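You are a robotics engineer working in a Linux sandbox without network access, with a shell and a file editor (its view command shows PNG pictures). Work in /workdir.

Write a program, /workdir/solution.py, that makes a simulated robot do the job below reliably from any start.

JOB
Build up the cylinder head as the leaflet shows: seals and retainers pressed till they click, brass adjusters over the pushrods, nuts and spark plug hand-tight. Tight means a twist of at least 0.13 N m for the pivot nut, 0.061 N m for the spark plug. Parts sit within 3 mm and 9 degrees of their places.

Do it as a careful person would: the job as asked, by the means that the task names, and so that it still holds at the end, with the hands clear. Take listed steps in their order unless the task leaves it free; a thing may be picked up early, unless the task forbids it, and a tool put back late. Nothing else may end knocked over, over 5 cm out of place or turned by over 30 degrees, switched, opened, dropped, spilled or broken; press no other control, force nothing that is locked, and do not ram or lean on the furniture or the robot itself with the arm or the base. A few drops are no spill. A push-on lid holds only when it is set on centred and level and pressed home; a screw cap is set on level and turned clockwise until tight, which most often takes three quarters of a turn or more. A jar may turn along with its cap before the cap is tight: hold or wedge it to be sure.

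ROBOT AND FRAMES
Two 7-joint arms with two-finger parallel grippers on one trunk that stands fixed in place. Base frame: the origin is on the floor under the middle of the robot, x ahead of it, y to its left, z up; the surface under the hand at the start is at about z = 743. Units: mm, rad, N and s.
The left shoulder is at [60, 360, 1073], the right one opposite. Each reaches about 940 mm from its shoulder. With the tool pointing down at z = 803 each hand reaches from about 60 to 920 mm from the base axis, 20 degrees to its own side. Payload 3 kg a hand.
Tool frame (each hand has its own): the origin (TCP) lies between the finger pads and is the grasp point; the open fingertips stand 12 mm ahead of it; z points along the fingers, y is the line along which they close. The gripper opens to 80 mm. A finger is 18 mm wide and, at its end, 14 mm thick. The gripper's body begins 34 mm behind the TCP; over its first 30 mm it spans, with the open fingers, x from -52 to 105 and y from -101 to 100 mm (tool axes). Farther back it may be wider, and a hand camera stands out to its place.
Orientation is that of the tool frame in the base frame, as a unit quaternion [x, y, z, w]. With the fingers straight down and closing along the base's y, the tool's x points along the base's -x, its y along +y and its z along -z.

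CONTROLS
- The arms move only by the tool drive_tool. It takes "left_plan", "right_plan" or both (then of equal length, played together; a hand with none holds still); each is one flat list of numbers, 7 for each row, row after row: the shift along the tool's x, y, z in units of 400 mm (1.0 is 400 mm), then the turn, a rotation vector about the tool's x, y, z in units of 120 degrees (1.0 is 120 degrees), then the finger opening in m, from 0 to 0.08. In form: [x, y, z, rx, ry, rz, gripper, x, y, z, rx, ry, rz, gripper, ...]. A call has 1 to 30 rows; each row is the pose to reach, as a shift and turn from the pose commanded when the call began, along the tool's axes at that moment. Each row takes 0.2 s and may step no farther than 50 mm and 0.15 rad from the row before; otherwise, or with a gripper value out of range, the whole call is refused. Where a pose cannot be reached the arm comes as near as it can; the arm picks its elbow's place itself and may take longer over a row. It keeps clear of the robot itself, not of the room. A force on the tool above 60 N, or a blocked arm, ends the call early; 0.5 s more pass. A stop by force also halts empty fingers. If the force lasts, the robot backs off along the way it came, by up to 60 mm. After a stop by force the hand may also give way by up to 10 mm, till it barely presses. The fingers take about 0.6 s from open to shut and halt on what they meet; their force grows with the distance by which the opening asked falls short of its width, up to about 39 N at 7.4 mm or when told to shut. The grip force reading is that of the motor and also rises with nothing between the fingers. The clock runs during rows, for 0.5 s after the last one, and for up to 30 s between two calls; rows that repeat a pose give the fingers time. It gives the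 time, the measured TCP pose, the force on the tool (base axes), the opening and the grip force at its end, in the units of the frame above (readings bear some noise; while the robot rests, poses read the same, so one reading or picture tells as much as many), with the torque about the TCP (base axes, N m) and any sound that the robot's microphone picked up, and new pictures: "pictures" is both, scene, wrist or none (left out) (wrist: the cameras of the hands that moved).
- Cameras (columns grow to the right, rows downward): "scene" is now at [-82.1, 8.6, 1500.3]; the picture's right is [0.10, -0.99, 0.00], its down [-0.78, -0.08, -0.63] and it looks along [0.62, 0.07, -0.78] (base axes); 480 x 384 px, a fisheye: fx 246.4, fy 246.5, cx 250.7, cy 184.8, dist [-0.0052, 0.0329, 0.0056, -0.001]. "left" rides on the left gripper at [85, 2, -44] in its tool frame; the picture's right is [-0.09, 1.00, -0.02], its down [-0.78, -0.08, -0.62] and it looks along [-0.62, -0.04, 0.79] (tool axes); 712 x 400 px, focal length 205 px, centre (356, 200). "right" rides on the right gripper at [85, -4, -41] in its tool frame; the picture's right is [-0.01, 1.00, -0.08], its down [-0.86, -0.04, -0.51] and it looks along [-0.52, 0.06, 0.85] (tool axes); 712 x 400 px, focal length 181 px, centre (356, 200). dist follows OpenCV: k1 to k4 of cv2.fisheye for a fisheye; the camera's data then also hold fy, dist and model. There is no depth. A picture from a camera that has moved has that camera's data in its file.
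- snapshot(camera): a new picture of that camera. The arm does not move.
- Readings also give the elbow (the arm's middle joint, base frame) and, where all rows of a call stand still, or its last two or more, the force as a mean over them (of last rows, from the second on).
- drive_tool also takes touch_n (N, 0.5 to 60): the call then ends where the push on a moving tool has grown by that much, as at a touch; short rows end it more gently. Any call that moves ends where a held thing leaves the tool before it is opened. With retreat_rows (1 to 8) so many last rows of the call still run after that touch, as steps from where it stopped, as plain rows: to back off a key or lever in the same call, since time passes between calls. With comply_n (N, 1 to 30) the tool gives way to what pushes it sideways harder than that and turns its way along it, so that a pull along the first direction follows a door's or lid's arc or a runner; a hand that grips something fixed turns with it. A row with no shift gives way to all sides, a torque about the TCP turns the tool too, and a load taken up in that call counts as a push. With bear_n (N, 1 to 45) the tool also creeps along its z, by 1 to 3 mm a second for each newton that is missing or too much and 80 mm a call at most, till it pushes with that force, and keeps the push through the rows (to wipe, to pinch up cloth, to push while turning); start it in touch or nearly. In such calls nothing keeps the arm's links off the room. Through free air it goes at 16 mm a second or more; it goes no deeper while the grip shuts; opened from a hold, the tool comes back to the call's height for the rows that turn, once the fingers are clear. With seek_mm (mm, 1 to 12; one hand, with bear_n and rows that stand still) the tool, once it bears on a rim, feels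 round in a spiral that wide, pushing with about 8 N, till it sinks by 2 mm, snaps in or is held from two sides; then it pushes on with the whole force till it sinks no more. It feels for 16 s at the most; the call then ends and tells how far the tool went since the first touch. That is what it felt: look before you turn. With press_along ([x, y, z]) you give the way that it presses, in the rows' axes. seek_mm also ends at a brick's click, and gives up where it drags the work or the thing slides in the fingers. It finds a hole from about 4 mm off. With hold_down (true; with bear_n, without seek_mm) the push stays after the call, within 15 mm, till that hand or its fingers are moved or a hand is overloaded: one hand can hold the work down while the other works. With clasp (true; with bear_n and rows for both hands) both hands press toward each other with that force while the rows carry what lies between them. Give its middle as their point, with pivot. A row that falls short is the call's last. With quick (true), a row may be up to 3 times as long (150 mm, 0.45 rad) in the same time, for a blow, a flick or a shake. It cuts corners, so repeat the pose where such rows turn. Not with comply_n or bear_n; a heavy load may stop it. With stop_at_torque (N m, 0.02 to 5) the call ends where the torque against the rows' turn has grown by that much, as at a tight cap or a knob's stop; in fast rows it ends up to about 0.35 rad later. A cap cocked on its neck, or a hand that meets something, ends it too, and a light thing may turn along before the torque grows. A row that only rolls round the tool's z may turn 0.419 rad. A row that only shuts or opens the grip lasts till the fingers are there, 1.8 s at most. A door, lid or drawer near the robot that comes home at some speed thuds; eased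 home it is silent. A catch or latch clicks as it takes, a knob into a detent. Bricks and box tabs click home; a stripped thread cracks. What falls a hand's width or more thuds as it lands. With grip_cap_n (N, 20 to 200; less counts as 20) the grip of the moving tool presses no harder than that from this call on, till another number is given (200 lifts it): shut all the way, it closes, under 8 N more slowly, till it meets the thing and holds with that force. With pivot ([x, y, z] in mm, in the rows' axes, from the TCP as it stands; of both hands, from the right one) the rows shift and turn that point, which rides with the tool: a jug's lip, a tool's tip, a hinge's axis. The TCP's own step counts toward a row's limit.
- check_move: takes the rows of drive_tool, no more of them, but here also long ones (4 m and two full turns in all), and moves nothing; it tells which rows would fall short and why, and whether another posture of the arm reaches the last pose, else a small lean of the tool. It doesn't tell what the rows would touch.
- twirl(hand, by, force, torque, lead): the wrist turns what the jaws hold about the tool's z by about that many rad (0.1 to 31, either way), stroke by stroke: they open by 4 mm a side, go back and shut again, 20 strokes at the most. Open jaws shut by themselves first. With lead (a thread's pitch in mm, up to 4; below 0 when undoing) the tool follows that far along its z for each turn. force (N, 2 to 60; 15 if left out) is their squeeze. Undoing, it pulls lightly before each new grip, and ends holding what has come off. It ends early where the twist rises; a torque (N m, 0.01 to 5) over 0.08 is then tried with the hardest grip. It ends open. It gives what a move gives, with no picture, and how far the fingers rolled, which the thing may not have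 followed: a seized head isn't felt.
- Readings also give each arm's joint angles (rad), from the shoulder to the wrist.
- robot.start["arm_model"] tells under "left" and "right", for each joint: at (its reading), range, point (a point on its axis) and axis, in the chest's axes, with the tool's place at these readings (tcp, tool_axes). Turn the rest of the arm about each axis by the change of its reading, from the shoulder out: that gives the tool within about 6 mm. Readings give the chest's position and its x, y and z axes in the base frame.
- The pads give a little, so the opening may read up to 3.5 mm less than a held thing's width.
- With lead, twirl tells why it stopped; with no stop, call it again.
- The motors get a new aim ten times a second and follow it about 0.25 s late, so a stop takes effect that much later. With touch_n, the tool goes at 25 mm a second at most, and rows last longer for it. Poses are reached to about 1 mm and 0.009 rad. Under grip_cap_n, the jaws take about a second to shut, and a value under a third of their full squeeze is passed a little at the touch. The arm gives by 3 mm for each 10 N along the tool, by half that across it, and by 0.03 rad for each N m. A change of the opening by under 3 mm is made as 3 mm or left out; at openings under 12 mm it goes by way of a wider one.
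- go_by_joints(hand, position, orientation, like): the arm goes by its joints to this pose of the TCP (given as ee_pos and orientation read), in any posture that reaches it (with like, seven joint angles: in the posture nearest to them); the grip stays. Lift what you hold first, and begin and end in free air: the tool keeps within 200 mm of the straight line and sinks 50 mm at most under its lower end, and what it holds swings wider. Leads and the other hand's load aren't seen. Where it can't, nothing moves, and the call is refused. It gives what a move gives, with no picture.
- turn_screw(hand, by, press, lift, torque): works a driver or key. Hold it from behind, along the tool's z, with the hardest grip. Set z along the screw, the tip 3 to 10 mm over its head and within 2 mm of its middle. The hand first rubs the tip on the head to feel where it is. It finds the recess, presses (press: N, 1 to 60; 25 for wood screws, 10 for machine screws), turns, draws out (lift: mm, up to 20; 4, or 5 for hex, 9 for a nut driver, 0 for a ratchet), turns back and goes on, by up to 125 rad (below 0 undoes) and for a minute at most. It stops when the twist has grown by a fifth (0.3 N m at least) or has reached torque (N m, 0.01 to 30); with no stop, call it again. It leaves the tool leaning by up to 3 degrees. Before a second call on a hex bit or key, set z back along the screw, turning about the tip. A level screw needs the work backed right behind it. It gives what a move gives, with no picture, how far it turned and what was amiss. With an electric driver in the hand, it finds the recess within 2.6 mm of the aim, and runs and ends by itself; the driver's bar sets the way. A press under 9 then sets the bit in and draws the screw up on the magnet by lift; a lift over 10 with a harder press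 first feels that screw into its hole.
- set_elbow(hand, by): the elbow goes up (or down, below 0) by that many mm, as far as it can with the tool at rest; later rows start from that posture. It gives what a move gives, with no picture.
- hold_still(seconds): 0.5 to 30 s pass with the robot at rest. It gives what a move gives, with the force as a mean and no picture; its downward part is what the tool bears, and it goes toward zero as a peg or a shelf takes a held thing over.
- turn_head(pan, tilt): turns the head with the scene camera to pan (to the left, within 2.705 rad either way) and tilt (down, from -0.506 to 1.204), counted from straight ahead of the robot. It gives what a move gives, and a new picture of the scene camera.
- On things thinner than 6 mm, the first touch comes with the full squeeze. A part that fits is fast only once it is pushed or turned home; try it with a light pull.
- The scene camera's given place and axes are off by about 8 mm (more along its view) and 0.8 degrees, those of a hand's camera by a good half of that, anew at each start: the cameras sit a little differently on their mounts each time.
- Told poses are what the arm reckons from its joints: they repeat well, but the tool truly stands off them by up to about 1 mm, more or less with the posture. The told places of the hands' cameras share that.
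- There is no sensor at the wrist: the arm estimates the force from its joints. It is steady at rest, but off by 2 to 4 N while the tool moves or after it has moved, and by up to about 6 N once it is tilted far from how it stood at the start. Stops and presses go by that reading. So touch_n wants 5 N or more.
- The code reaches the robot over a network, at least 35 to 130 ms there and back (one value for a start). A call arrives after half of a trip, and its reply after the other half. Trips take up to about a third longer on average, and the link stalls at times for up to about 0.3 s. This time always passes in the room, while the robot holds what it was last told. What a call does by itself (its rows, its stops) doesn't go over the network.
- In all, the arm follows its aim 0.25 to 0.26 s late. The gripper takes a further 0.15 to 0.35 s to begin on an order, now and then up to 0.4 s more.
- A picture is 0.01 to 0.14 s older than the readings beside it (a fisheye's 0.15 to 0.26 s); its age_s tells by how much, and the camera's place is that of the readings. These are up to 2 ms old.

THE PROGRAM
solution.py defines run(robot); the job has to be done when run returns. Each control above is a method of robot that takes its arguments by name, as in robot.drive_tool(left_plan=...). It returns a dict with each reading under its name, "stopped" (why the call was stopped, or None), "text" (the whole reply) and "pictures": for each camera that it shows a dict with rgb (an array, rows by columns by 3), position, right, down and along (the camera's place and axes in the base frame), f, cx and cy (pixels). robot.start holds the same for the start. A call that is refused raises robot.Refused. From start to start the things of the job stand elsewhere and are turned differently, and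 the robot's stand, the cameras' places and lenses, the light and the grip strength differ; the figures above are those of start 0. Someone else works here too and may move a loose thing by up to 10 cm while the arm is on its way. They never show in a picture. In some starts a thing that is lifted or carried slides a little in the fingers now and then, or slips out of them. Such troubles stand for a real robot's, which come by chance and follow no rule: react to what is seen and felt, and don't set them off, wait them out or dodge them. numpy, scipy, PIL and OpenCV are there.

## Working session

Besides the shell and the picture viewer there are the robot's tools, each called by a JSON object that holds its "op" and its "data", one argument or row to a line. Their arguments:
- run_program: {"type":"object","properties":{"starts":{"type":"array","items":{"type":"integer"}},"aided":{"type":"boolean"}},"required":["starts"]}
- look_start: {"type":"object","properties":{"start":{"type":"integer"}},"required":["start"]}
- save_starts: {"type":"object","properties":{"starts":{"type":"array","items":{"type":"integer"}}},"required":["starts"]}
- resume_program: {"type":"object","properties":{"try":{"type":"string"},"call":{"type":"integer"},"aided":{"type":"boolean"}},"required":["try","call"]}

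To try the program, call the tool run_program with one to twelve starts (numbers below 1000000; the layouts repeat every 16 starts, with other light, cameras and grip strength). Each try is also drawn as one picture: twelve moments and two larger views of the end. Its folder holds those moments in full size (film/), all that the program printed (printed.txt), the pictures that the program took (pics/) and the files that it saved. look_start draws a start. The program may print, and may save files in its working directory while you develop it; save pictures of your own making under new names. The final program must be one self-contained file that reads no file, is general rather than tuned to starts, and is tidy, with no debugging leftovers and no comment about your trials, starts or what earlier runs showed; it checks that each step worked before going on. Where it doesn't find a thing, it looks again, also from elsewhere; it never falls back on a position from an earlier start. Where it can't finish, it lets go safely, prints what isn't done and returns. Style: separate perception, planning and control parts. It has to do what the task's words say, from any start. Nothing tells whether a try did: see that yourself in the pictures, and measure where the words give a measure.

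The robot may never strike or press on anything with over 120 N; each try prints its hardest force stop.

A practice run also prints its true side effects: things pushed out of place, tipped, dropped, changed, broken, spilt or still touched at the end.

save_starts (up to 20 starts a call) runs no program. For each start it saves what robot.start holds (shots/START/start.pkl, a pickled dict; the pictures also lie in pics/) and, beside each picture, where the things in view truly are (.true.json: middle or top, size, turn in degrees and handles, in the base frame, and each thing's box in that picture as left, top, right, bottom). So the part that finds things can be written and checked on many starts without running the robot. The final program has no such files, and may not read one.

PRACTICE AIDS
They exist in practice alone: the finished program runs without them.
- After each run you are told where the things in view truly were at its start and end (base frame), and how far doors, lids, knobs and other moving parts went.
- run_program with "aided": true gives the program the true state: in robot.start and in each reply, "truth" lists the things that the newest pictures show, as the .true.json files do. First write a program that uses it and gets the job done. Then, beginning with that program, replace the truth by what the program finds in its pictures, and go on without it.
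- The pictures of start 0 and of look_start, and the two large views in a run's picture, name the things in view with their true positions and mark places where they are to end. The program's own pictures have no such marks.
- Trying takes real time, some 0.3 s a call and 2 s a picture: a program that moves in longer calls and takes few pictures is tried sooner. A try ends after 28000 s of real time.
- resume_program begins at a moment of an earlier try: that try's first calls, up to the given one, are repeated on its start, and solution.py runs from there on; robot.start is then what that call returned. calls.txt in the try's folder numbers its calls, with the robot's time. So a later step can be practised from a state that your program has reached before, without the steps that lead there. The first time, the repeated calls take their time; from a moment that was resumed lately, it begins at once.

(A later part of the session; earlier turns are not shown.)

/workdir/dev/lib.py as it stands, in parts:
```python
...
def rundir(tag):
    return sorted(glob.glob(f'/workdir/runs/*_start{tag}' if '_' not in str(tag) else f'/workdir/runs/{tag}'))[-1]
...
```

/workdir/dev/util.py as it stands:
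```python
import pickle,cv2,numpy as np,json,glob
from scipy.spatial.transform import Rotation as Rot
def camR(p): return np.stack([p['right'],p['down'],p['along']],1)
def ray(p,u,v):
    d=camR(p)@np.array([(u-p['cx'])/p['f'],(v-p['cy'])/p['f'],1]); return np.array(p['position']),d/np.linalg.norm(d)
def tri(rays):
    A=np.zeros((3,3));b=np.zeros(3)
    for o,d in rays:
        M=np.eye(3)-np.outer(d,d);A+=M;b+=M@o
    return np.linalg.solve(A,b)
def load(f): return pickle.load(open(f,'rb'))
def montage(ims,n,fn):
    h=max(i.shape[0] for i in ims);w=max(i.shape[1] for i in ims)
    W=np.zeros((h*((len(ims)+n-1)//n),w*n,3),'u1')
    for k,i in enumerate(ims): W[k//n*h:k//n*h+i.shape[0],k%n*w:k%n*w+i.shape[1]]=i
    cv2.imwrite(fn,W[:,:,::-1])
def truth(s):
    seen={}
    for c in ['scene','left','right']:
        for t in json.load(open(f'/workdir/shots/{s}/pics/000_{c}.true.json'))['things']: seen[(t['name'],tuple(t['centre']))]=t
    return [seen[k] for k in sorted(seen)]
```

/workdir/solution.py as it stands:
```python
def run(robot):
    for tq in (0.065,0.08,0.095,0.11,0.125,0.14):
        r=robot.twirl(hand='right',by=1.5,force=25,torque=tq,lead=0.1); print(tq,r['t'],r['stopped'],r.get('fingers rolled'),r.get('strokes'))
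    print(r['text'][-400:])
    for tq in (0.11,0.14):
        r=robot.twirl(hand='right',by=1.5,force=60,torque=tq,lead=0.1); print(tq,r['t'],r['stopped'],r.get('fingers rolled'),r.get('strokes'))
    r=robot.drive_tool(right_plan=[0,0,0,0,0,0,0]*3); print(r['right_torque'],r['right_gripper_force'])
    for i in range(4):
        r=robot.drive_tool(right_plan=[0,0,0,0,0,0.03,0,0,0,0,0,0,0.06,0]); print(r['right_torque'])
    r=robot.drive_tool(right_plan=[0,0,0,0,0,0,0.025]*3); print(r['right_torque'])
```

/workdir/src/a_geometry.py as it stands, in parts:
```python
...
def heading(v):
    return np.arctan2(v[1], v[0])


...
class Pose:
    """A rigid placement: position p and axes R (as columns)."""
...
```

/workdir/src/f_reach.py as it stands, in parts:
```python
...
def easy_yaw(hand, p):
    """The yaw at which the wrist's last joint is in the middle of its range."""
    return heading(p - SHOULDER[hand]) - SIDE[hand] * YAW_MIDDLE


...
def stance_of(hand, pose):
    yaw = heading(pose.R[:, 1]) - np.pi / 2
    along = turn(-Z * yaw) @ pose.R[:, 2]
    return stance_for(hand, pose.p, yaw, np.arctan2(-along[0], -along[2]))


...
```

```bash
cd /workdir && cat src/c_fit.py src/e_parts.py
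```

```text
# ======================================================================================
# Perception: cameras and edge fitting
# ======================================================================================


class View:
    """A hand camera's picture. fix is the shared, estimated error of the camera's mount."""

    def __init__(self, hand, picture, mount, fix, opening):
        self.hand, self.fix, self.opening = hand, fix, opening
        self.told = told_camera(picture)
        self.tool = self.told @ mount.inverse()
        self.f = picture["f"]
        self.centre = np.array([picture["cx"], picture["cy"]]) - 0.5
        self.rgb = np.ascontiguousarray(picture["rgb"])
        self.size = np.array(self.rgb.shape[1::-1])
        self.tone = cv2.GaussianBlur(np.sqrt(self.rgb.astype(np.float32) + 10), (0, 0), 0.6)

    def camera(self, fix=None):
        fix = self.fix if fix is None else fix
        return self.told @ Pose(fix[:3], turn(fix[3:]))

    def project(self, points, fix=None):
        q = self.camera(fix).local(points)
        return q[..., :2] / np.maximum(q[..., 2:], 1.0) * self.f + self.centre

    def rays(self, pixels):
        flat = (np.asarray(pixels, float) - self.centre) / self.f
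        return np.concatenate([flat, np.ones_like(flat[..., :1])], -1) @ self.camera().R.T

    def on_level(self, pixels, z):
        eye, rays = self.camera().p, self.rays(pixels)
        return eye + rays * (z - eye[2]) / np.minimum(rays[..., 2:], -1e-3)

    def render(self, bodies, grow=0):
        """Per pixel, the index in PAINTS of the model surface that shows there; 0 for none."""
        canvas, camera = np.zeros(self.rgb.shape[:2], np.uint8), self.camera()
        pieces = [(camera.local(b.place(s.hull)), s.paint) for b in bodies for s in b.solids]
        for points, paint in sorted(pieces, key=lambda piece: -norm(piece[0].mean(0))):
            points = points[points[:, 2] > 8]
            if len(points) > 2:
                pixels = (points[:, :2] / points[:, 2:] * self.f + self.centre) * 8
                rim = cv2.convexHull(pixels.round().astype(np.int32))
                cv2.fillConvexPoly(canvas, rim, PAINTS.index(paint), shift=3)
        return cv2.dilate(canvas, np.ones((2 * grow + 1,) * 2, np.uint8))

    @cached_property
    def free(self):
        """Mask of the pixels in which the hand itself does not show."""
        hand = self.render([Body(hand_screen(self.opening), self.tool)], 5)
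        return np.pad(hand[1:-1, 1:-1] == 0, 1)

    @cached_property
    def light(self):
        """Logarithm of the colours, so that shade only adds a constant."""
        return np.log(cv2.GaussianBlur(self.rgb.astype(np.float32), (0, 0), 0.7) + 6)

    @cached_property
    def edges(self):
        """How clear an edge each pixel lies on, for eight directions across the edge."""
        dx, dy = (cv2.Sobel(self.tone, -1, *order, scale=1 / 8) for order in ((1, 0), (0, 1)))
        xx, xy, yy = (dx * dx).sum(2), (dx * dy).sum(2), (dy * dy).sum(2)
        maps = []
        for angle in np.arange(8) * np.pi / 8:
            c, s = float(np.cos(angle)), float(np.sin(angle))
            power = c * c * xx + 2 * c * s * xy + s * s * yy
            clear = cv2.GaussianBlur((power / (xx + yy + 0.08)) ** 2, (0, 0), 0.7)
            maps.append((clear - cv2.blur(clear, (13, 13))).astype(np.float16))
        return np.pad(np.array(maps)[:, 1:-1, 1:-1], ((0, 0), (1, 1), (1, 1)))

    def sees(self, points, others=(), border=4):
        """Which points lie in the picture, hidden neither by the hand nor by other bodies."""
        pixels, eye = self.project(points), self.camera().p
        seen = ((pixels > border) & (pixels < self.size - 1 - border)).all(1)
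        for body in [Body(hand_screen(self.opening), self.tool), *others]:
            seen &= ~body.hides(eye, points, -0.7)
        return seen


def told_camera(picture):
    axes = np.stack([picture["right"], picture["down"], picture["along"]], 1)
    return Pose(picture["position"], Rotation.from_matrix(axes).as_matrix())


def sample(image, pixels):
    """Bilinear values of an image at an array of pixel positions."""
    flat = pixels.reshape(-1, 2).astype(np.float32)
    padded = np.resize(flat, (len(flat) // 512 + 1, 512, 2))
    values = cv2.remap(image, padded, None, cv2.INTER_LINEAR, borderMode=cv2.BORDER_REPLICATE)
    values = values.reshape(-1, *image.shape[2:])[:len(flat)]
    return values.reshape(*pixels.shape[:-1], *image.shape[2:])


class Trace:
    """The edges of one body in one view, with the picture's contrast across each."""

    CLEAR_EDGE = 0.45

    def __init__(self, view, body, reach, others=()):
        self.view = view
        eye = view.camera().p
        step = max(2.0, reach / 2) * norm(eye - body.pose.p) / view.f
        points, tangents = body.outline(eye, max(step, 0.9))
        world = body.place(points)
        seen = view.sees(world, others) if others is not None else np.ones(len(world), bool)
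        self.points, self.shown = points[seen], seen.mean()
        self.pixels = view.project(world[seen])
        along = unit(view.project(body.place(self.points + 0.1 * tangents[seen])) - self.pixels)
        self.normals = along[:, ::-1] * [1, -1]
        self.blur = max(0.5, reach / 6)
        self.offsets = np.arange(-reach - 3 * self.blur, reach + 3.01 * self.blur, self.blur / 2)
        self.contrast = self.peaks = np.zeros((0, len(self.offsets)))
        if seen.any():
            self.measure(along)

    def measure(self, along):
        across = self.pixels[:, None] + self.offsets[:, None] * self.normals[:, None]
        aside = 1.4 * self.blur * along[:, None]
        profile = sum(sample(self.view.tone, across + k * aside) for k in (-1, 0, 1)) / 3
        slope = 4 * norm(ndimage.gaussian_filter1d(profile, 2, 1, order=1, mode="nearest"), axis=2)
        before, after = np.roll(slope, 1, 1), np.roll(slope, -1, 1)
        crest = (slope > before) & (slope >= after)
        crest[:, :4] = crest[:, -4:] = False
        bend = np.minimum(before + after - 2 * slope, -1e-6)
        self.peaks = self.offsets + self.blur / 2 * np.clip((before - after) / (2 * bend), -1, 1)
        self.contrast = slope * crest

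    def scores(self, body, moves):
        """Summed clearness of the picture's edges under the body's, for each adjustment in moves."""
        camera, arms = self.view.camera(), body.place(self.points) - body.pose.p
        effects = [np.tile(axis, (len(arms), 1)) for axis in (X, Y, Z)]
        effects = np.array(effects + [np.cross(Z, arms), arms / body.scale]) @ camera.R
        base, moves = camera.local(arms + body.pose.p).astype(np.float32), moves.astype(np.float32)
        x, y, z = (base[:, i] + moves @ effects[..., i].astype(np.float32) for i in range(3))
        zoom = np.float32(self.view.f) / np.maximum(z, 1)
        column, row = (np.clip(a * zoom + np.float32(c + 0.5), 0, int(n) - 1).astype(np.int32)
                       for a, c, n in zip((x, y), self.view.centre, self.view.size))
        direction = np.rint(heading(self.normals.T) * 8 / np.pi).astype(int) % 8
        return self.view.edges[direction, row, column].sum(1, dtype=np.float32)

    def shift(self, body, fix=None):
        moved = self.view.project(body.place(self.points), fix) - self.pixels
        return (moved * self.normals).sum(1)

    def match(self, shift, spread):
        """Miss and weight of the likeliest picture edge for each model point."""
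        near = np.exp(-0.5 * ((self.peaks - shift[:, None]) / spread) ** 2)
        best = np.arange(len(shift)), (self.contrast * near).argmax(1)
        power = self.contrast[best] ** 2
        return self.peaks[best] - shift, near[best] * power / (power + self.CLEAR_EDGE ** 2)


@dataclass
class Fit:
    values: np.ndarray
    sigma: np.ndarray
    support: list
    shown: list


def fit_edges(arrange, prior, reaches=(4, 2), start=None):
    """Find the values with which model edges fall on picture edges.

    arrange(values) lists (view, body, camera fix or None, screening bodies); prior gives
    each value's expected size; reaches are the search widths, in pixels, of the rounds.
    """
    prior = np.asarray(prior, float)
    values = np.zeros(len(prior)) if start is None else np.array(start, float)
    for reach in reaches:
        traces = [Trace(view, body, reach, others) for view, body, _, others in arrange(values)]

        def shifts(v):
            return np.concatenate([t.shift(b, fix) for t, (_, b, fix, _) in zip(traces, arrange(v))])

        base = shifts(values)
        slopes = np.stack([shifts(values + 1e-3 * d) - base for d in np.diag(prior)], 1) * 1e3
        cuts = np.cumsum([len(t.points) for t in traces])[:-1]
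        step = np.zeros(len(prior))
        for spread in np.geomspace(0.7 * reach, max(0.6, 0.2 * reach), 8):
            parts = np.split(base + slopes @ step, cuts)
            matches = [t.match(part, spread) for t, part in zip(traces, parts)]
            miss, weight = (np.concatenate(m) for m in zip(*matches))
            weighted = slopes.T * weight / spread ** 2
            stiffness = weighted @ slopes + np.eye(len(prior))
            step += np.linalg.solve(stiffness, weighted @ miss - values / prior - step)
        values = values + step * prior
    sigma = np.sqrt(np.diag(np.linalg.inv(stiffness))) * prior
    support = [w.mean() if len(w) else 0.0 for _, w in matches]
    return Fit(values, sigma, support, [t.shown for t in traces])


def adjusted(body, values):
    """A body shifted by values[:3], turned about z by values[3] and grown by values[4]."""
    shift, (yaw, growth) = values[:3], np.append(values, (0, 0))[3:5]
    return Body(body.solids, body.pose.shifted(shift).turned(Z * yaw), body.scale + growth)


def span(limit, step):
    return np.arange(-round(limit / step), round(limit / step) + 1) * step


def lattice(xs=(0,), ys=(0,), zs=(0,), yaws=(0,), growths=(0,), axes=None):
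    """All combinations of adjustments, with the shifts along the given axes."""
    moves = np.stack(np.meshgrid(xs, ys, zs, yaws, growths), -1).reshape(-1, 5).astype(float)
    moves[:, :3] = moves[:, :3] @ (np.eye(3) if axes is None else axes).T
    return moves


def search_edges(views, body, moves, others=()):
    """The adjusted body whose edges fall best on picture edges, and its score."""
    traces = [Trace(view, body, 6, others) for view in views]
    scores = sum(trace.scores(body, moves) for trace in traces)
    count = sum(len(trace.points) for trace in traces)
    return scores.max() / (count + 10), adjusted(body, moves[scores.argmax()])


def best_scored(results):
    return max(results, key=lambda result: result[0])


# ======================================================================================
# Perception: loose parts
# ======================================================================================

# Mean and spread of (brightness, red over green, blue over green), as logarithms against the table's.
LOOKS = {
    "table": ((0, 0, 0), (0.09, 0.03, 0.03)),
    "shade": ((-0.35, 0, 0), (0.3, 0.04, 0.05)),
    "wood": ((-0.5, 0.32, -0.15), (0.35, 0.09, 0.1)),
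    "metal": ((-0.12, 0.06, 0.06), (0.4, 0.05, 0.05)),
    "black": ((-0.9, 0.08, 0.09), (0.35, 0.06, 0.06)),
    "brass": ((-0.25, 0.28, -0.48), (0.45, 0.1, 0.22)),
    "green": ((-0.9, -0.38, -0.2), (0.4, 0.18, 0.11)),
    "dull green": ((-0.7, -0.16, -0.08), (0.35, 0.07, 0.06)),
    "blue": ((-0.75, -0.17, 0.43), (0.45, 0.11, 0.16)),
    "white": ((0.32, 0.1, 0.07), (0.22, 0.05, 0.05)),
}
ON_SIDE = turn(Y * np.pi / 2) @ turn(Z * np.pi / 2)


@dataclass(eq=False)
class Part:
    kind: str
    body: Body

    @property
    def middle(self):
        return self.body.place(middle_of(self.kind))

    @property
    def shell(self):
        return self.body.place(shell_of(self.kind))

    @property
    def lying(self):
        return abs(self.body.pose.R[2, 2]) < 0.5

    def carried(self, pose):
        """The part moved by a pose; this also takes a held part between tool and base frame."""
        return Part(self.kind, replace(self.body, pose=pose @ self.body.pose))


@cache
def shell_of(kind):
    return np.concatenate([solid.shell(5) for solid in SHAPES[kind]])


def middle_of(kind):
    return Z * shell_of(kind)[:, 2].max() / 2


def resting(kind, spot, axes, scale):
    """The part with these axes, resting on the level of spot with its middle above it."""
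    offset = axes @ middle_of(kind) * [1, 1, 0] + Z * (shell_of(kind) @ axes[2]).min()
    return Body(SHAPES[kind], Pose(spot - offset * scale, axes), scale)


def come_to_rest(part, level):
    """The part after it has been let go just over a level: on the face that was most nearly down."""
    axes = part.body.pose.R
    up = max(np.r_[axes.T, -axes.T], key=lambda axis: axis[2])
    axes = turn(unit(np.cross(up, Z)) * np.arccos(min(up[2], 1))) @ axes
    return Part(part.kind, resting(part.kind, [*part.middle[:2], level], axes, part.body.scale))


class Colours:
    """Per pixel and paint, the evidence that a view shows that paint rather than bare ground."""

    def __init__(self, view, fixed, table):
        self.view, drawn = view, view.render(fixed, 2)
        self.on_table = view.free & (drawn == 0)
        self.on_wood = view.free & (drawn == PAINTS.index("wood"))
        self.on_wood &= cv2.dilate(np.uint8(drawn > PAINTS.index("wood")), None) == 0
        red, green, blue = cv2.split(view.light)
        look = np.dstack([(red + green + blue) / 3, red - green, blue - green])
        ground = self.on_table & (view.render([table]) > 0)
        look -= np.median(look[ground][::5], 0) if ground.any() else 0
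        self.bare = self.on_table & (norm(look[..., 1:], axis=2) < 0.06)
        look[..., 0] -= smooth_fill(look[..., 0], self.bare)
        look[..., 1:] /= np.maximum(norm(look[..., 1:], axis=2, keepdims=True) / 0.52, 1)
        fits = {name: likelihood(look, *LOOKS[name]) for name in LOOKS}
        if self.on_wood.any():
            fits["wood"] += likelihood(look, np.median(look[self.on_wood], 0), (0.35, 0.06, 0.05))
        fits["metal"] += 0.25 * fits["shade"]  # it mirrors the table
        fits["brass"] += 0.6 * (look[..., 0] > 0.1)  # glare
        fits["green"] += 0.5 * fits["dull green"]
        usual = fits["table"] + 0.25 * fits["shade"] + self.on_wood * fits["wood"] + 0.6
        self.evidence = np.dstack([np.clip(np.log((fits[p] + 0.15) / usual), -2, 2) for p in PAINTS]) / 2

    def known(self, on_board):
        return (self.on_table | self.on_wood) if on_board else self.on_table

    def match(self, body):
        """Summed evidence over the pixels that a body would cover, and their number."""
        drawn = self.view.render([body])
        rows, columns = np.nonzero((drawn > 0) & self.known(True))
        values = np.maximum(self.evidence[rows, columns, drawn[rows, columns]], -0.5)
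        values = values[self.on_table[rows, columns] | (values > 0)]
        return np.array([values.sum(), len(values)])


def likelihood(look, mean, spread):
    off = (look - np.float32(mean)) / np.float32(spread)
    return np.exp(-0.5 * np.einsum("ijk,ijk->ij", off, off)) / np.float32(15.75 * np.prod(spread))


def smooth_fill(values, known):
    """A smooth surface through the known values."""
    small = cv2.resize(np.dstack([values * known, np.float32(known)]), None, fx=0.25, fy=0.25,
                       interpolation=cv2.INTER_AREA)
    total, weight = cv2.split(cv2.GaussianBlur(small, (0, 0), 3) + 0.03 * cv2.GaussianBlur(small, (0, 0), 15))
    return cv2.resize(total / (weight + 1e-4), values.shape[::-1])


PLAN_STEP = 2.0


def plan_view(colours, spots, on_board):
    """The views' evidence, averaged over a level grid of points."""
    total, weights = 0.0, 0.02
    for c in colours:
        pixels, depth = c.view.project(spots), c.view.camera().local(spots)[..., 2]
        weight = sample(np.pad(np.float32(c.known(on_board))[1:-1, 1:-1], 1), pixels)
        weight *= np.float32((depth > 20) * (300 / np.maximum(depth, 200)) ** 3)
        total, weights = total + weight[..., None] * sample(c.evidence, pixels), weights + weight
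    return total / weights[..., None]


def stencil(body):
    """The paints of a body near the origin as seen from above, and a band of ground round it."""
    reach = norm(body.hull[:, :2], axis=1).max() + 14
    ground = grid(span(reach, PLAN_STEP), span(reach, PLAN_STEP), -1.0)
    entries = body.entries(1e5 * Z, ground.reshape(-1, 3)) - 1e-8 * np.arange(len(body.solids))[:, None]
    paints = np.array([PAINTS.index(s.paint) for s in body.solids])[entries.argmin(0)]
    paints = np.where(entries.min(0) < 1, paints, 0).reshape(ground.shape[:2])
    away = ndimage.distance_transform_edt(paints == 0) * PLAN_STEP
    return paints, (away > 7) & (away < 13)


def likely_places(plan, spots, frame, kind, axes, scale, count):
    """Bodies of a kind, resting with the given axes turned any way, that suit a plan view."""
    round_about = kind != "rocker" and axes[2, 2] > 0.9
    yaws = [0.0] if round_about else rad(np.arange(0, 360, 15))
    anything = np.maximum(plan[..., PAINTS.index("metal"):].max(2), 0)
    layers, scores = cv2.split(plan), []
    for yaw in yaws:
        paints, band = stencil(resting(kind, np.zeros(3), turn(Z * yaw) @ axes, scale))
        areas = {p: np.sqrt((paints == p).sum()) for p in np.unique(paints)[1:]}
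        inside = sum(cv2.filter2D(layers[p], -1, np.float32(paints == p) / a) for p, a in areas.items())
        scores.append(inside / sum(areas.values()) - cv2.filter2D(anything, -1, np.float32(band) / band.sum()))
    best, turns = np.max(scores, 0), np.argmax(scores, 0)
    peaks = np.argwhere((best == ndimage.maximum_filter(best, 9)) & (best > 0.05))
    peaks = sorted(map(tuple, peaks), key=lambda i: -best[i])[:count]
    return [resting(kind, spots[i], frame @ turn(Z * yaws[turns[i]]) @ axes, scale) for i in peaks]


def nearest_views(views, body, others, count):
    merit = [v.sees(body.hull, others).mean() ** 2 / max(v.camera().local(body.pose.p)[2], 50) for v in views]
    return [views[i] for i in np.argsort(merit)[::-1][:count] if merit[i] > 0.2 * max(merit)]


def pin_down(views, kind, guess, others, slack=5.5):
    """Edge support and exact place of a part that is known to about slack mm."""
    upright = guess.pose.R[2, 2] > 0.9
    turns = rad([-20, 0, 20]) if kind == "nut" and upright else [0.0]
    play = 0.16 if kind in ("nut", "rocker") or not upright else 0.0
    moves = lattice(span(slack, 0.7), span(slack, 0.7), (0,), span(play, 0.04))
    _, body = best_scored(search_edges(views, adjusted(guess, np.array([0, 0, 0, a])), moves, others) for a in turns)
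    return refit(views, body, (1.5, 1.5, 0.4, play / 2 + 1e-4), (2, 1.5), others)


def overlaps(kind, body, others):
    points = body.place(shell_of(kind))
    return any(other.distance(points).min() < -2.5 for other in others)


def rated(colours, kind, guess, others):
    """How convincing a guess is after its edges have been fitted, and the fitted part."""
    near = nearest_views([c.view for c in colours], guess, others, 5)
    if not near or overlaps(kind, replace(guess, scale=0.6 * guess.scale), others):
        return 0.0, None
    results = []
    for flip in (0, np.pi) if kind == "rocker" and guess.pose.R[2, 2] > 0.9 else (0,):
        support, body = pin_down(near, kind, replace(guess, pose=guess.pose.turned(Z * flip)), others)
        total, area = sum(c.match(body) for c in colours if c.view in near)
        merit = min(support - 0.2, 0.35) * min(total / (area + 5), 0.8) * (support > 0.3)
        results.append((merit * (not overlaps(kind, body, others)), Part(kind, body)))
    return best_scored(results)


def find_table(colours, head):
    """The table top round the head, as far as the views show it."""
    frame = Pose(head.place([0, 0, -DECK_HEIGHT]), head.pose.R)
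    ground = grid(span(420, 6), span(660, 6), 0)
    bare = plan_view(colours, frame.apply(ground), False)[..., 0] > -0.45
    labels, _ = ndimage.label(ndimage.binary_opening(bare, iterations=3))
    main = labels == np.argmax(np.append(np.bincount(labels.ravel())[1:], 0)) + 1
    if main.sum() < 500:
        return None
    rim = cv2.approxPolyDP(cv2.convexHull(np.float32(ground[main][:, :2])), 5, True)
    return Body([Prism(rim[:, 0], -1, 0)], frame)


class Finder:
    """Finds parts that rest on the table or on the head's board, in a set of views."""

    CONVINCING = 0.04

    def __init__(self, colours, bench, middle, reach):
        self.colours, self.bench, self.plans = colours, bench, {}
        head = bench.head
        ground = grid(span(reach[0], PLAN_STEP), span(reach[1], PLAN_STEP), 0) @ head.pose.R.T
        self.surfaces = {False: ground + [*middle[:2], bench.level]}
        if (abs(head.local(middle)[:2]) < np.add(reach, (75, 130))).all():
            board = grid(span(86, PLAN_STEP), span(128, PLAN_STEP), 0) @ head.pose.R.T
            self.surfaces[True] = board + head.place([0, -16, BOARD_TOP])

    def guesses(self, kind, axes):
        head = self.bench.head
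        rise = 4 * round((resting(kind, np.zeros(3), axes, 1.0).place(middle_of(kind))[2] + 1) / 4)
        for on_board, spots in self.surfaces.items():
            if (on_board, rise) not in self.plans:
                self.plans[on_board, rise] = plan_view(self.colours, spots + Z * rise, on_board)
            plan = self.plans[on_board, rise]
            for guess in likely_places(plan, spots, head.pose.R, kind, axes, head.scale, 3 if on_board else 12):
                if self.bench.overhang(guess.place(middle_of(kind)), on_board) < 8:
                    yield guess

    def find(self, kind, count, taken, rests):
        """Up to count parts of a kind that are not among those already taken."""
        others = self.bench.fixed + [part.body for part in taken]
        results = [rated(self.colours, kind, g, others) for axes in rests for g in self.guesses(kind, axes)]
        found = []
        for merit, part in sorted(results, key=lambda result: -result[0]):
            if merit > self.CONVINCING and all(norm(part.middle - p.middle) > 12 for p in found):
                found.append(part)
        return found[:count]


def find_standing_rods(views, bench, middle, reach):
    """Pushrods that stand upright near middle, the clearest first."""
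    scale, axes = bench.head.scale, bench.rack.pose.R
    stem = Body([Round(3, 36, 86, edges="s")], Pose([*middle[:2], bench.level + 4]), scale)
    moves = lattice(span(reach[0], 0.8), span(reach[1], 0.8), axes=axes)
    traces = [Trace(view, stem, 8, [bench.head]) for view in views]
    scores = sum(t.scores(stem, moves) for t in traces) / (sum(len(t.points) for t in traces) + 10)
    rods = []
    for _ in range(4):
        move = moves[scores.argmax()]
        guess = replace(adjusted(stem, move), solids=SHAPES["pushrod"])
        support, body = refit(nearest_views(views, guess, bench.fixed, 6), guess, (1, 1, 2), (2, 1.5), bench.fixed)
        rods += [Part("pushrod", body)] * int(support > 0.4)
        scores[norm(moves - move, axis=1) < 16] = -1
    return rods


@dataclass
class Bench:
    """What is known of the work place."""

    head: Body
    rack: Body
    leaflet: Body
    table: Body = None
    loose: list = field(default_factory=list)
    fitted: list = field(default_factory=list)

    @property
    def fixed(self):
        return [self.head, self.rack, self.leaflet]

    @property
    def level(self):
        return self.head.place([0, 0, -DECK_HEIGHT])[2]

    def overhang(self, point, on_board=False):
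        """How far a point lies outside the rim of the board or the table."""
        base = self.head if on_board else self.table
        return base.solids[0].side_distance(base.local(point)[None, :2])[0]

    def obstacles(self, but=None):
        return self.fixed + [part.body for part in self.loose + self.fitted if part is not but]

    def colours(self, views):
        near = Body([box(-200, 260, -400, 400, -1, 0)], self.head.pose.at_height(self.level))
        known = self.fixed + [part.body for part in self.fitted]
        return [Colours(view, known, self.table or near) for view in views]
```

```bash
cd /workdir && cat dev/lib.py dev/rec.py dev/calls.py dev/ed.py dev/r1.py; ls runs | tail -12; ls runs/014_start10 | head -20
```

```text
import glob,pickle,json,os,sys,time
for _f in sorted(glob.glob('/workdir/src/*.py')): exec(compile(open(_f).read(),_f,'exec'))
from util import load,montage,truth
np.set_printoptions(suppress=True,linewidth=170,precision=3)
def overlay(view,bodies,zoom=4,others=(),pad=12,size=None):
    T=[Trace(view,b,2,others) for b in bodies]
    px=np.concatenate([t.pixels for t in T])
    if not len(px): px=view.project(bodies[0].pose.p[None])
    lo=np.clip(px.min(0)-pad,0,view.size-10).astype(int);hi=np.clip(px.max(0)+pad,lo+8,view.size).astype(int)
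    if size: zoom=size/max(hi-lo)
    im=cv2.resize(view.rgb[lo[1]:hi[1],lo[0]:hi[0]],None,fx=zoom,fy=zoom,interpolation=cv2.INTER_CUBIC)
    for t in T:
        m,w=t.match(np.zeros(len(t.pixels)),0.6)
        for p,ww in zip(t.pixels,w):
            q=((p-lo+.5)*zoom-.5)
            cv2.circle(im,(int(q[0]*16),int(q[1]*16)),14,(0,255,255) if ww>.4 else (255,0,0),-1,cv2.LINE_AA,4)
    return np.ascontiguousarray(im[::-1,::-1])
def mkview(r,h,fix,mount=None):
    tool=Pose(r[h+'_ee_pos'],Rotation.from_quat(r[h+'_orientation']).as_matrix())
    if mount is None: mount=tool.inverse()@told_camera(r['pictures'][h])
    return View(h,r['pictures'][h],mount,fix,r[h+'_opening'])
def meanmount(rs,h):
    ms=[Pose(r[h+'_ee_pos'],Rotation.from_quat(r[h+'_orientation']).as_matrix()).inverse()@told_camera(r['pictures'][h]) for r in rs]
    return Pose(np.mean([m.p for m in ms],0),Rotation.from_matrix([m.R for m in ms]).mean().as_matrix())
def surveys():
    return {int(f.split('_start')[1].split('/')[0]):f for f in sorted(glob.glob('/workdir/runs/*/survey.pkl'))}
def load_survey(s):
    st,log,p,R,sc=load(surveys()[s]); fx={h:np.zeros(6) for h in HANDS}
    log=[(h,st) for h in HANDS]+log
    M={h:meanmount([r for k,r in log if k==h],h) for h in HANDS}
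    return [mkview(r,h,fx[h],M[h]) for h,r in log],Body(HEAD,Pose(p,R),sc)
KIND={'pivot nut':'nut','pushrod':'pushrod','rocker arm':'rocker','spark plug':'plug','spring retainer':'retainer','stem seal':'seal','valve spring':'spring','leaflet':'leaflet'}
def truth_all(s):
    out=[]
    for k in (s%16,s%16+16,s%16+32):
        for t in truth(k):
            if not any(o['name']==t['name'] and norm(np.subtract(o['centre'],t['centre']))<12 for o in out): out.append(t)
    for t in out: t['kind']=KIND[t['name']]
    return out
def load_cal(s):
    V,_=load_survey(s); p,R,sc,fx=load(f'/tmp/cal{s}.pkl')
    for v,f in zip(V,fx): v.fix[:]=f
    return V,Body(HEAD,Pose(p,R),sc)
def load_scene(s):
    V,h=load_cal(s); r,l=[Body(S,Pose(p,R),sc) for S,(p,R,sc) in zip((RACK,LEAFLET),load(f'/tmp/fix{s}.pkl'))]
    return V,h,r,l
EXTRA={4:[('stem seal',[754,-51,747],61)]}
def true_bodies(s,h):
    out=[];tz=h.place([0,0,-DECK_HEIGHT])[2]; T=truth_all(s); z0=np.median([t['foot_top_z'][0] for t in T])
    T+=[dict(kind=KIND[n],centre=c,yaw=y,foot_top_z=[z0,0]) for n,c,y in EXTRA.get(s%16,[])]
    for t in T:
        k=t['kind'];c=np.array(t['centre'],float);R=turn(Z*rad(t['yaw']+90)); up=t['foot_top_z'][0]-z0; c[2]=tz+(up if up>2.5 else 0)
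        if k=='leaflet': continue
        if k=='plug': R=turn(Z*rad(t['yaw']))@turn(Y*np.pi/2)@turn(Z*np.pi/2); c=c+Z*10.3*h.scale-R[:,2]*35*h.scale
        out.append((k,Body(SHAPES[k],Pose(c,R),h.scale)))
    return out
def rundir(tag):
    return sorted(glob.glob(f'/workdir/runs/*_start{tag}' if '_' not in str(tag) else f'/workdir/runs/{tag}'))[-1]
class Replay:
    class Refused(Exception): pass
    class End(BaseException): pass
    def __init__(s,tag,until=1e9):
        s.dir=rundir(tag); s.log=load(s.dir+'/log.pkl'); s.n=0; s.until=until; s.files={(n,c):f for c in ('left','right','scene') for n,f in zip([n for n,e in enumerate(s.log) if not isinstance(e[2],str) and c in e[2]['pictures']],sorted(glob.glob(f'{s.dir}/pics/*_{c}.png')))}; s.start=s.reply(0)
    def reply(s,n):
        r=s.log[n][2]
        if isinstance(r,str): raise s.Refused(r)
        return {**r,'pictures':{c:{**p,'rgb':cv2.imread(s.files[n,c])[:,:,::-1]} for c,p in r['pictures'].items()}}
    def __getattr__(s,name):
        def call(**kw):
            s.n+=1
            if s.n>=len(s.log) or s.n>s.until or s.log[s.n][0]!=name: raise s.End(s.n,name)
            return s.reply(s.n)
        return call

def replay(tag,until=1e9,**spies):
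    R=Replay(tag,until); import types; M=types.ModuleType('old'); sys.modules['old']=M; G=M.__dict__; exec(compile(open(R.dir+'/solution.py').read(),R.dir+'/solution.py','exec'),G); R.G=G
    def spy(name,fn):
        own,_,attr=name.rpartition('__'); own=G[own] if own else M; old=getattr(own,attr)
        def new(*a,**k):
            r=old(*a,**k); fn(R,r,*a,**k); return r
        setattr(own,attr,new)
    for k,f in spies.items(): spy(k,f)
    try: G['_run'](R)
    except R.End as e: pass
    return R
def true_near(R,p,n=None):
    T=R.log[n or R.n][2].get('truth',[]); return min(T,key=lambda t:norm(np.subtract(t['centre'],p))) if T else None


import pickle as _pickle, traceback as _tb
class _Rec:
    def __init__(s, robot):
        s.robot=robot; s.Refused=robot.Refused; s.start=robot.start; s.log=[('start',{},s.slim(robot.start))]
    def slim(s, r):
        r=dict(r); r['pictures']={c:{k:v for k,v in p.items() if k!='rgb'} for c,p in (r.get('pictures') or {}).items()}; return r
    def __getattr__(s, name):
        def call(**kw):
            try: r=getattr(s.robot,name)(**kw)
            except s.Refused as e: s.log.append((name,kw,str(e))); raise
            s.log.append((name,kw,s.slim(r))); return r
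        return call
_run=run
def run(robot):
    rec=_Rec(robot)
    try: _run(rec)
    except Exception: print(_tb.format_exc()[-900:])
    _pickle.dump(rec.log,open('log.pkl','wb'))
import sys,glob,pickle,numpy as np
tag=sys.argv[1]; d=sorted(glob.glob(f'/workdir/runs/*_start{tag}' if '_' not in tag else f'/workdir/runs/{tag}'))[-1]
L=pickle.load(open(d+'/log.pkl','rb')); a,b=(list(map(int,sys.argv[2:]))+[len(L)])[:2]; a%=len(L)
for n in range(a,min(b+1,len(L))):
    name,kw,r=L[n]; h=kw.get('hand') or kw.get('camera') or ('left' if 'left_plan' in kw else 'right')
    o={k:(np.round(v,2).tolist() if not isinstance(v,str) else v) for k,v in kw.items() if 'plan' not in k and k not in('hand','press_along','pictures')}
    if isinstance(r,str): print(n,name,'REFUSED',r[:200]); continue
    if name=='check_move': print(n,name,r['text'][:200]); continue
    if h+'_ee_pos' not in r: print(n,name); continue
    print(n,name[:5],h[0],len(kw.get(h+'_plan',[]))//7,'t%.0f'%r['t'],*r[h+'_ee_pos'],'F',*np.round(r[h+'_ft_force']).astype(int),'op',r[h+'_opening'],'P'*bool(r['pictures']),*[f'{k[:5]}={v}' for k,v in o.items() if k not in('touch_n','force','lead')],str(r['stopped'] or '').split('hand): ')[-1].replace('the force on the tool changed by as much as was asked','TOUCH').split(';')[0][:60],r.get('heard') or '',r.get('fingers rolled',''))
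def sub(p,*pairs):
    p='/workdir/src/'+p if '/' not in p else p; s=open(p).read()
    for a,b in pairs:
        if isinstance(a,tuple):
            i=s.index(a[0]); j=s.index(a[1],i) if a[1] else len(s); s=s[:i]+b+s[j:]
        else:
            assert a in s,a; s=s.replace(a,b,1)
    open(p,'w').write(s)
from lib import *
ims=[]
def tr(R,p):
    t=true_near(R,p); return t and (t['centre'],t['foot_top_z'])
def on_refit(R,r,views,body,prior,reaches,others=()):
    if R.n<16: return
    if body.solids is R.G['HEAD']: print(R.n,'head',round(r[0],2),r[1].pose.p-body.pose.p,[r[1].place([-26,y,3.1]).round(1) for y in SIDES]); ims.append(overlay(views[0],[r[1]],others=others,size=600))
    else: print(R.n,' part',len(views),round(r[0],2),r[1].pose.p,tr(R,r[1].pose.p)); ims.append(overlay(views[-1],[r[1]],size=200))
def on_sq(R,r,view,part):
    b=r.carried(view.tool).body; print(R.n,' held',r.body.pose.p,b.pose.p); ims.append(overlay(view,[b],size=200))
for t,n in ((8,42),(12,39)): replay(t,n,refit=on_refit,squeezed=on_sq)
montage([i for i in ims if max(i.shape)<400],6,'../v/a.png'); montage([i for i in ims if max(i.shape)>400],2,'../v/b.png')
012_start33
012_start38
012_start5
012_start7
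012_start8
013_start12
013_start8
014_start10
014_start12
014_start4
014_start8
015_start4
calls.txt
film
film.png
log.pkl
pics
printed.txt
solution.py
```

```bash
cd /workdir/dev && cat > j1.py <<'E'
from lib import *
for tag in ('014_start10','014_start8'):
    L=load(rundir(tag)+'/log.pkl')
    if tag.endswith('10'):
        for h in HANDS: print(h,[j['range'] for j in L[0][2]['arm_model'][h]['joints']] if 'joints' in L[0][2]['arm_model'][h] else list(L[0][2]['arm_model'][h]))
    last={}
    for n,(name,kw,r) in enumerate(L):
        if isinstance(r,str) or 'left_ee_pos' not in r: continue
        for h in HANDS:
            q=np.array(r[h+'_joint angles']); 
            if h in last and abs(q-last[h]).max()<0.9: continue
            last[h]=q
            s=stance_of(h,Pose(r[h+'_ee_pos'],Rotation.from_quat(r[h+'_orientation']).as_matrix()))
            print(n,name[:5],h[0],s.p.round(),'tw %.2f'%(s.yaw-easy_yaw(h,s.p)),'hd %.2f'%heading(s.p-SHOULDER[h]),q.round(2))
E
python3 j1.py
```

```text
left ['at', 'range', 'point', 'axis', 'slides', 'tcp', 'tool_axes']
right ['at', 'range', 'point', 'axis', 'slides', 'tcp', 'tool_axes']
0 start l [ 559.  182. 1092.] tw 1.13 hd -0.34 [ 0.26 -0.07  0.09  2.09  0.01  1.12  0.34]
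0 start r [ 430. -284. 1065.] tw -0.99 hd 0.20 [ 0.12 -0.52  0.08  2.6   0.04  1.06  0.17]
4 drive l [ 618.   30. 1053.] tw -0.33 hd -0.53 [ 0.28  0.33  0.28  1.69 -0.1   1.14 -1.05]
5 drive l [475.  11. 983.] tw 0.61 hd -0.70 [ 0.41  0.09  0.29  2.2  -0.04  0.85 -0.14]
6 drive l [392. -32. 984.] tw 1.58 hd -0.87 [ 0.52  0.01  0.35  2.3  -0.01  0.83  0.8 ]
8 drive l [ 331.  540. 1110.] tw 0.20 hd 0.59 [ 0.09 -0.88 -0.55  2.62 -0.42  1.35 -0.18]
11 drive r [ 599. -209. 1053.] tw 0.43 hd 0.27 [ 0.16  0.05  0.12  2.05 -0.01  1.04 -1.21]
12 drive r [ 461. -168.  983.] tw -0.52 hd 0.45 [ 0.22 -0.19  0.23  2.52  0.05  0.8  -0.3 ]
14 drive r [484. -10. 983.] tw -2.17 hd 0.69 [ 0.18  0.13  0.52  2.17 -0.08  0.87  1.44]
68 drive r [ 329. -540. 1109.] tw -0.20 hd -0.59 [-0.27 -0.78 -0.27  2.64 -0.2   1.27 -0.4 ]
70 drive l [616.  32. 817.] tw 0.02 hd -0.53 [ 0.74  0.66 -0.22  1.83  0.22  0.68 -0.9 ]
73 drive l [ 550. -124.  907.] tw 2.01 hd -0.78 [ 1.19  0.67 -0.5   1.62  0.38  0.94  1.01]
80 drive l [538. 130. 803.] tw 1.16 hd -0.45 [ 0.92  0.48 -0.43  2.26  0.44  0.47  0.07]
89 drive l [ 331.  540. 1112.] tw 0.20 hd 0.59 [ 0.48 -1.13 -0.78  2.57 -0.69  1.56  0.09]
91 drive r [ 468. -480.  803.] tw -0.57 hd -0.29 [-0.08  0.25 -0.18  2.63  0.14  0.27 -0.31]
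128 drive r [ 459. -262.  804.] tw -1.92 hd 0.24 [ 0.3   0.22 -0.05  2.68  0.05  0.25  1.1 ]
137 drive r [ 330. -541. 1109.] tw -0.19 hd -0.59 [-0.03 -0.84 -0.46  2.63 -0.35  1.31 -0.26]
141 drive r [ 360. -317.  804.] tw 0.73 hd 0.14 [ 0.96  0.06 -0.71  2.99  0.38  0.12 -1.78]
144 drive r [ 576. -127.  914.] tw -1.28 hd 0.42 [ 1.4   0.49 -1.    2.13  0.56  0.82  0.12]
150 drive r [ 328. -540. 1109.] tw -0.20 hd -0.59 [ 0.66 -1.32 -0.84  2.56 -0.82  1.71  0.24]
152 drive l [521. 258. 807.] tw 0.59 hd -0.22 [ 2.27 -0.62 -2.17  2.4  -1.    0.61  0.49]
155 drive l [575. -71. 916.] tw 1.39 hd -0.70 [ 2.86 -1.44 -1.57  1.62 -1.44  1.56  1.24]
161 drive l [ 328.  539. 1112.] tw 0.20 hd 0.59 [ 0.77 -1.44 -0.85  2.54 -0.88  1.83  0.32]
163 drive r [ 554. -479.  807.] tw -0.34 hd -0.24 [ 1.59 -1.19 -1.85  2.24 -1.42  1.13  0.39]
173 twirl r [579. -82. 891.] tw -0.01 hd 0.49 [ 2.5  -0.96 -1.86  1.99 -1.06  1.1  -0.14]
180 drive r [424. -13. 807.] tw -1.62 hd 0.76 [ 2.78 -0.77 -2.09  2.29 -1.1   0.75  1.56]
188 drive r [ 576. -126.  923.] tw -0.00 hd 0.43 [ 2.31 -1.02 -1.7   2.06 -1.11  1.22 -0.1 ]
200 drive r [ 637. -431.  913.] tw -1.79 hd -0.12 [ 2.1  -0.52 -2.18  2.07 -0.58  0.84  1.39]
202 drive r [ 681. -543.  806.] tw -1.13 hd -0.29 [ 2.4  -1.3  -2.33  0.91 -0.51  1.78  0.53]
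205 drive r [ 562. -179.  884.] tw -1.20 hd 0.35 [ 2.13 -0.86 -1.79  2.52 -2.36  1.04  2.05]
210 drive r [ 571. -180.  903.] tw 0.00 hd 0.34 [ 2.16 -1.09 -1.68  2.15 -1.21  1.22 -0.04]
220 drive r [ 331. -541. 1111.] tw -0.19 hd -0.59 [ 0.72 -1.37 -0.86  2.54 -0.85  1.77  0.27]
0 start l [ 669.  168. 1053.] tw 1.09 hd -0.30 [ 0.22  0.29  0.1   1.73 -0.03  1.12  0.32]
0 start r [ 470. -218. 1074.] tw -1.12 hd 0.33 [ 0.18 -0.35  0.14  2.43  0.05  1.06  0.29]
4 drive l [ 756.  120. 1053.] tw -0.42 hd -0.33 [ 0.15  0.66  0.28  1.17 -0.17  1.33 -1.13]
6 drive l [538.  33. 983.] tw 1.42 hd -0.60 [ 0.41  0.2   0.19  2.06 -0.05  0.89  0.66]
8 drive l [ 331.  540. 1109.] tw 0.20 hd 0.59 [ 0.02 -0.85 -0.5   2.62 -0.38  1.32 -0.23]
10 drive r [ 780. -329. 1053.] tw -0.79 hd 0.04 [ 0.07  0.58 -0.04  1.29  0.02  1.28  0.  ]
11 drive r [ 763. -120. 1053.] tw 0.49 hd 0.33 [ 0.16  0.69  0.26  1.13 -0.17  1.34 -1.2 ]
13 drive r [541. -46. 983.] tw -1.33 hd 0.58 [ 0.41  0.18  0.17  2.08 -0.04  0.89  0.58]
40 drive r [ 799. -287.  899.] tw 2.02 hd 0.10 [-0.28  0.88  0.54  1.31 -0.47  1.09 -2.58]
44 drive r [722. -84. 904.] tw -0.50 hd 0.39 [ 0.22  0.71  0.22  1.48 -0.18  0.96 -0.19]
64 drive r [ 329. -539. 1110.] tw -0.20 hd -0.59 [-0.13 -0.81 -0.38  2.63 -0.28  1.3  -0.31]
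66 drive l [541. 294. 810.] tw 0.94 hd -0.14 [ 0.42  0.35 -0.25  2.43  0.22  0.38 -0.  ]
69 drive l [699.  19. 897.] tw 1.29 hd -0.49 [ 0.65  0.74 -0.22  1.44  0.18  0.98  0.41]
109 drive l [ 330.  540. 1110.] tw 0.19 hd 0.59 [ 0.27 -0.98 -0.67  2.6  -0.55  1.43 -0.06]
111 drive r [ 770. -271.  872.] tw -0.91 hd 0.12 [ 0.21  0.75 -0.11  1.49  0.09  0.92  0.08]
143 drive r [ 580. -297.  802.] tw -1.96 hd 0.12 [ 0.38  0.44 -0.23  2.29  0.23  0.44  1.01]
146 drive r [722. -22. 905.] tw -1.24 hd 0.47 [ 0.47  0.78  0.    1.32 -0.    1.03  0.46]
152 drive r [ 331. -540. 1113.] tw -0.20 hd -0.59 [-0.04 -0.83 -0.45  2.62 -0.34  1.32 -0.26]
154 drive l [623. 216. 803.] tw 0.72 hd -0.25 [ 0.8   0.62 -0.53  2.06  0.55  0.6  -0.44]
173 drive l [581. -63. 803.] tw 1.46 hd -0.68 [ 0.66  0.74  0.02  1.71 -0.03  0.7   0.69]
181 drive l [725. -23. 914.] tw 0.00 hd -0.52 [ 0.39  0.9   0.22  1.12 -0.19  1.15 -0.7 ]
```

```bash
cd /workdir && cat dev/e9.py; cat runs/015_start4/printed.txt | head -40; python3 dev/calls.py 014_start10 161 220
```

```text
def run(robot):
    for tq in (0.065,0.08,0.095,0.11,0.125,0.14):
        r=robot.twirl(hand='right',by=1.5,force=25,torque=tq,lead=0.1); print(tq,r['t'],r['stopped'],r.get('fingers rolled'),r.get('strokes'))
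    print(r['text'][-400:])
    for tq in (0.11,0.14):
        r=robot.twirl(hand='right',by=1.5,force=60,torque=tq,lead=0.1); print(tq,r['t'],r['stopped'],r.get('fingers rolled'),r.get('strokes'))
    r=robot.drive_tool(right_plan=[0,0,0,0,0,0,0]*3); print(r['right_torque'],r['right_gripper_force'])
    for i in range(4):
        r=robot.drive_tool(right_plan=[0,0,0,0,0,0.03,0,0,0,0,0,0,0.06,0]); print(r['right_torque'])
    r=robot.drive_tool(right_plan=[0,0,0,0,0,0,0.025]*3); print(r['right_torque'])
0.065 1247.4 the twist at the wrist rose to the torque asked for 0.035 2
0.08 1259.5 the twist at the wrist rose to the torque asked for 0.035 2
0.095 1273.2 the twist at the wrist rose to the torque asked for 0.524 2
0.11 1281.9 None 1.501 2
0.125 1297.2 None 1.501 2
0.14 1319.3 None 1.501 2
.8, 1.6, 0.2]
right_mean force: [2.0, 1.8, 0.24]
right_torque: [-0.22, 0.24, -0.03]
right_opening: 18.1
right_gripper_force: 0.0
right_joint angles: [0.36, 0.534, -0.159, 1.885, 0.112, 0.728, 1.164]
right_elbow: [280.8, -291.0, 1304.0]
chest position: [0.1, -0.0, 1073.0]
chest axes: [[1.0, 0.0, 0.0], [0.0, 1.0, 0.0], [0.0, 0.0, 1.0]]
head pan, tilt: [-0.415, 0.787]
fingers rolled: 1.501
strokes: 2
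0.11 1331.9 the twist at the wrist rose to the torque asked for 0.035 2
0.14 1346.1 the twist at the wrist rose to the torque asked for 0.454 2
[-0.3, 0.19, 0.08] 51.1
[-0.1, 0.09, 0.08]
[-0.33, 0.19, 0.07]
[-0.27, 0.13, -0.12]
[-0.16, 0.1, 0.05]
[-0.18, 0.08, -0.03]
161 drive l 24 t363 328.0 539.3 1112.1 F -1 -1 1 op 25.4    
162 check_move every row is in reach
163 drive r 12 t366 553.8 -479.1 806.8 F 0 -1 2 op 32.4 P   
164 drive r 11 t369 553.8 -481.9 757.4 F -1 0 0 op 32.4 P   
165 drive r 2 t371 553.6 -482.0 757.0 F -1 1 0 op 13.3 P   
166 drive r 23 t376 577.9 -81.9 915.3 F 0 -1 0 op 13.3 P   
167 drive r 3 t377 578.2 -81.9 903.9 F 0 0 1 op 13.3 P   
168 drive r 4 t379 577.4 -82.1 900.6 F 0 0 0 op 13.3    
169 drive r 4 t380 577.6 -82.2 892.8 F 1 -1 1 op 13.3  TOUCH  
170 drive r 2 t382 577.6 -82.2 892.8 F 1 -1 1 op 21.1    
171 drive r 17 t386 579.2 -82.4 923.1 F 0 1 0 op 26.1 P   
172 drive r 8 t388 578.6 -82.0 893.3 F 0 0 1 op 26.1 P   
173 twirl r 0 t439 579.3 -82.2 891.1 F 0 0 1 op 24.6  by=12.57 torqu=0.25   12.566
174 drive r 1 t440 579.5 -81.5 893.6 F 0 -1 1 op 24.6 P   
175 twirl r 0 t491 579.3 -82.3 891.8 F 0 1 0 op 24.2  by=12.57 torqu=0.25   12.566
176 drive r 1 t492 578.3 -82.4 892.7 F -1 1 0 op 24.2 P   
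177 twirl r 0 t540 579.3 -82.4 890.8 F 1 0 -1 op 23.4  by=12.57 torqu=0.25 the twist at the wrist rose to the torque asked for  9.791
178 drive r 3 t541 579.0 -82.1 904.4 F 1 0 -1 op 23.4 P   
179 check_move every row is in reach
180 drive r 21 t546 423.5 -13.4 807.2 F -1 0 1 op 32.4 P   
181 drive r 11 t549 421.5 -12.7 757.7 F 0 2 1 op 32.4 P   
182 drive r 2 t551 421.5 -12.9 757.7 F 0 2 1 op 13.3 P   
183 drive r 18 t555 574.9 -127.0 917.2 F 0 2 0 op 13.3 P   
184 drive r 3 t556 575.1 -126.4 904.5 F 0 1 2 op 13.3 P   
185 drive r 4 t558 574.1 -126.5 901.1 F 0 0 1 op 13.3    
186 drive r 4 t559 574.7 -126.5 893.6 F 0 0 0 op 13.3  TOUCH  
187 drive r 2 t561 574.7 -126.5 893.6 F -1 0 1 op 21.1    
188 drive r 15 t564 575.9 -126.1 923.3 F 0 -1 -1 op 26.1 P   
189 drive r 8 t566 575.8 -126.4 893.9 F 0 1 1 op 26.1 P   
190 twirl r 0 t618 575.6 -127.0 891.7 F 0 0 1 op 24.2  by=12.57 torqu=0.25   12.566
191 drive r 1 t619 575.3 -126.2 894.6 F 0 0 0 op 24.2 P   
192 twirl r 0 t670 575.7 -126.7 891.9 F 0 0 0 op 23.4  by=12.57 torqu=0.25   12.566
193 drive r 1 t671 575.6 -125.7 894.0 F 0 -1 0 op 23.4 P   
194 twirl r 0 t719 576.0 -126.8 892.0 F 0 1 -1 op 22.2  by=12.57 torqu=0.25 the twist at the wrist rose to the torque asked for  9.791
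195 drive r 3 t720 575.9 -126.5 904.5 F 0 0 -1 op 22.2 P   
196 check_move every row is in reach
197 drive r 26 t726 658.1 -464.9 806.8 F 2 2 0 op 31.2 P   
198 drive r 15 t730 619.1 -454.8 912.5 F 1 0 0 op 80.0 P   
199 drive r 14 t734 641.7 -486.4 912.6 F -1 1 0 op 80.0 P   
200 drive r 22 t739 637.1 -430.8 912.7 F 2 1 -1 op 80.0 P   
201 check_move every row is in reach
202 drive r 10 t742 681.4 -542.8 805.8 F 2 2 0 op 31.2 P   
203 drive r 11 t745 683.2 -544.2 758.4 F 2 1 0 op 31.2 P   
204 drive r 2 t746 682.8 -544.4 758.7 F 2 2 1 op 10.5 P   
205 drive r 23 t751 561.5 -178.9 883.9 F -2 -1 1 op 10.5 P   
206 drive r 3 t752 561.9 -179.6 875.4 F -2 0 2 op 10.5 P   
207 drive r 3 t754 561.6 -179.1 872.8 F -1 0 1 op 10.5    
208 drive r 5 t755 562.7 -179.5 866.0 F 0 1 2 op 10.5  TOUCH  
209 drive r 2 t756 561.7 -178.4 866.0 F -2 0 2 op 20.3    
210 drive r 20 t761 570.8 -180.0 902.7 F 2 1 1 op 25.4 P   
211 drive r 8 t763 570.8 -180.2 873.8 F 2 0 0 op 25.4 P   
212 twirl r 0 t814 571.6 -179.5 872.0 F 1 -1 -1 op 17.9  by=12.57 torqu=0.14   12.566
213 drive r 1 t815 571.5 -180.7 873.9 F 1 -1 -1 op 17.9 P   
214 twirl r 0 t865 571.9 -180.4 871.8 F 1 1 0 op 19.1  by=12.57 torqu=0.14   12.566
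215 drive r 1 t866 570.8 -179.5 873.7 F 2 2 0 op 19.1 P   
216 twirl r 0 t917 571.8 -179.9 871.7 F 0 1 0 op 18.7  by=12.57 torqu=0.14   12.566
217 drive r 1 t918 571.5 -180.1 871.9 F 1 0 0 op 18.7 P   
218 twirl r 0 t956 572.2 -180.1 869.9 F 2 0 1 op 19.1  by=12.57 torqu=0.14 the twist at the wrist rose to the torque asked for  7.383
219 drive r 5 t957 571.9 -179.8 910.3 F 0 0 -2 op 19.1 P   
220 drive r 19 t962 330.6 -540.6 1110.8 F 2 1 0 op 19.1    
```

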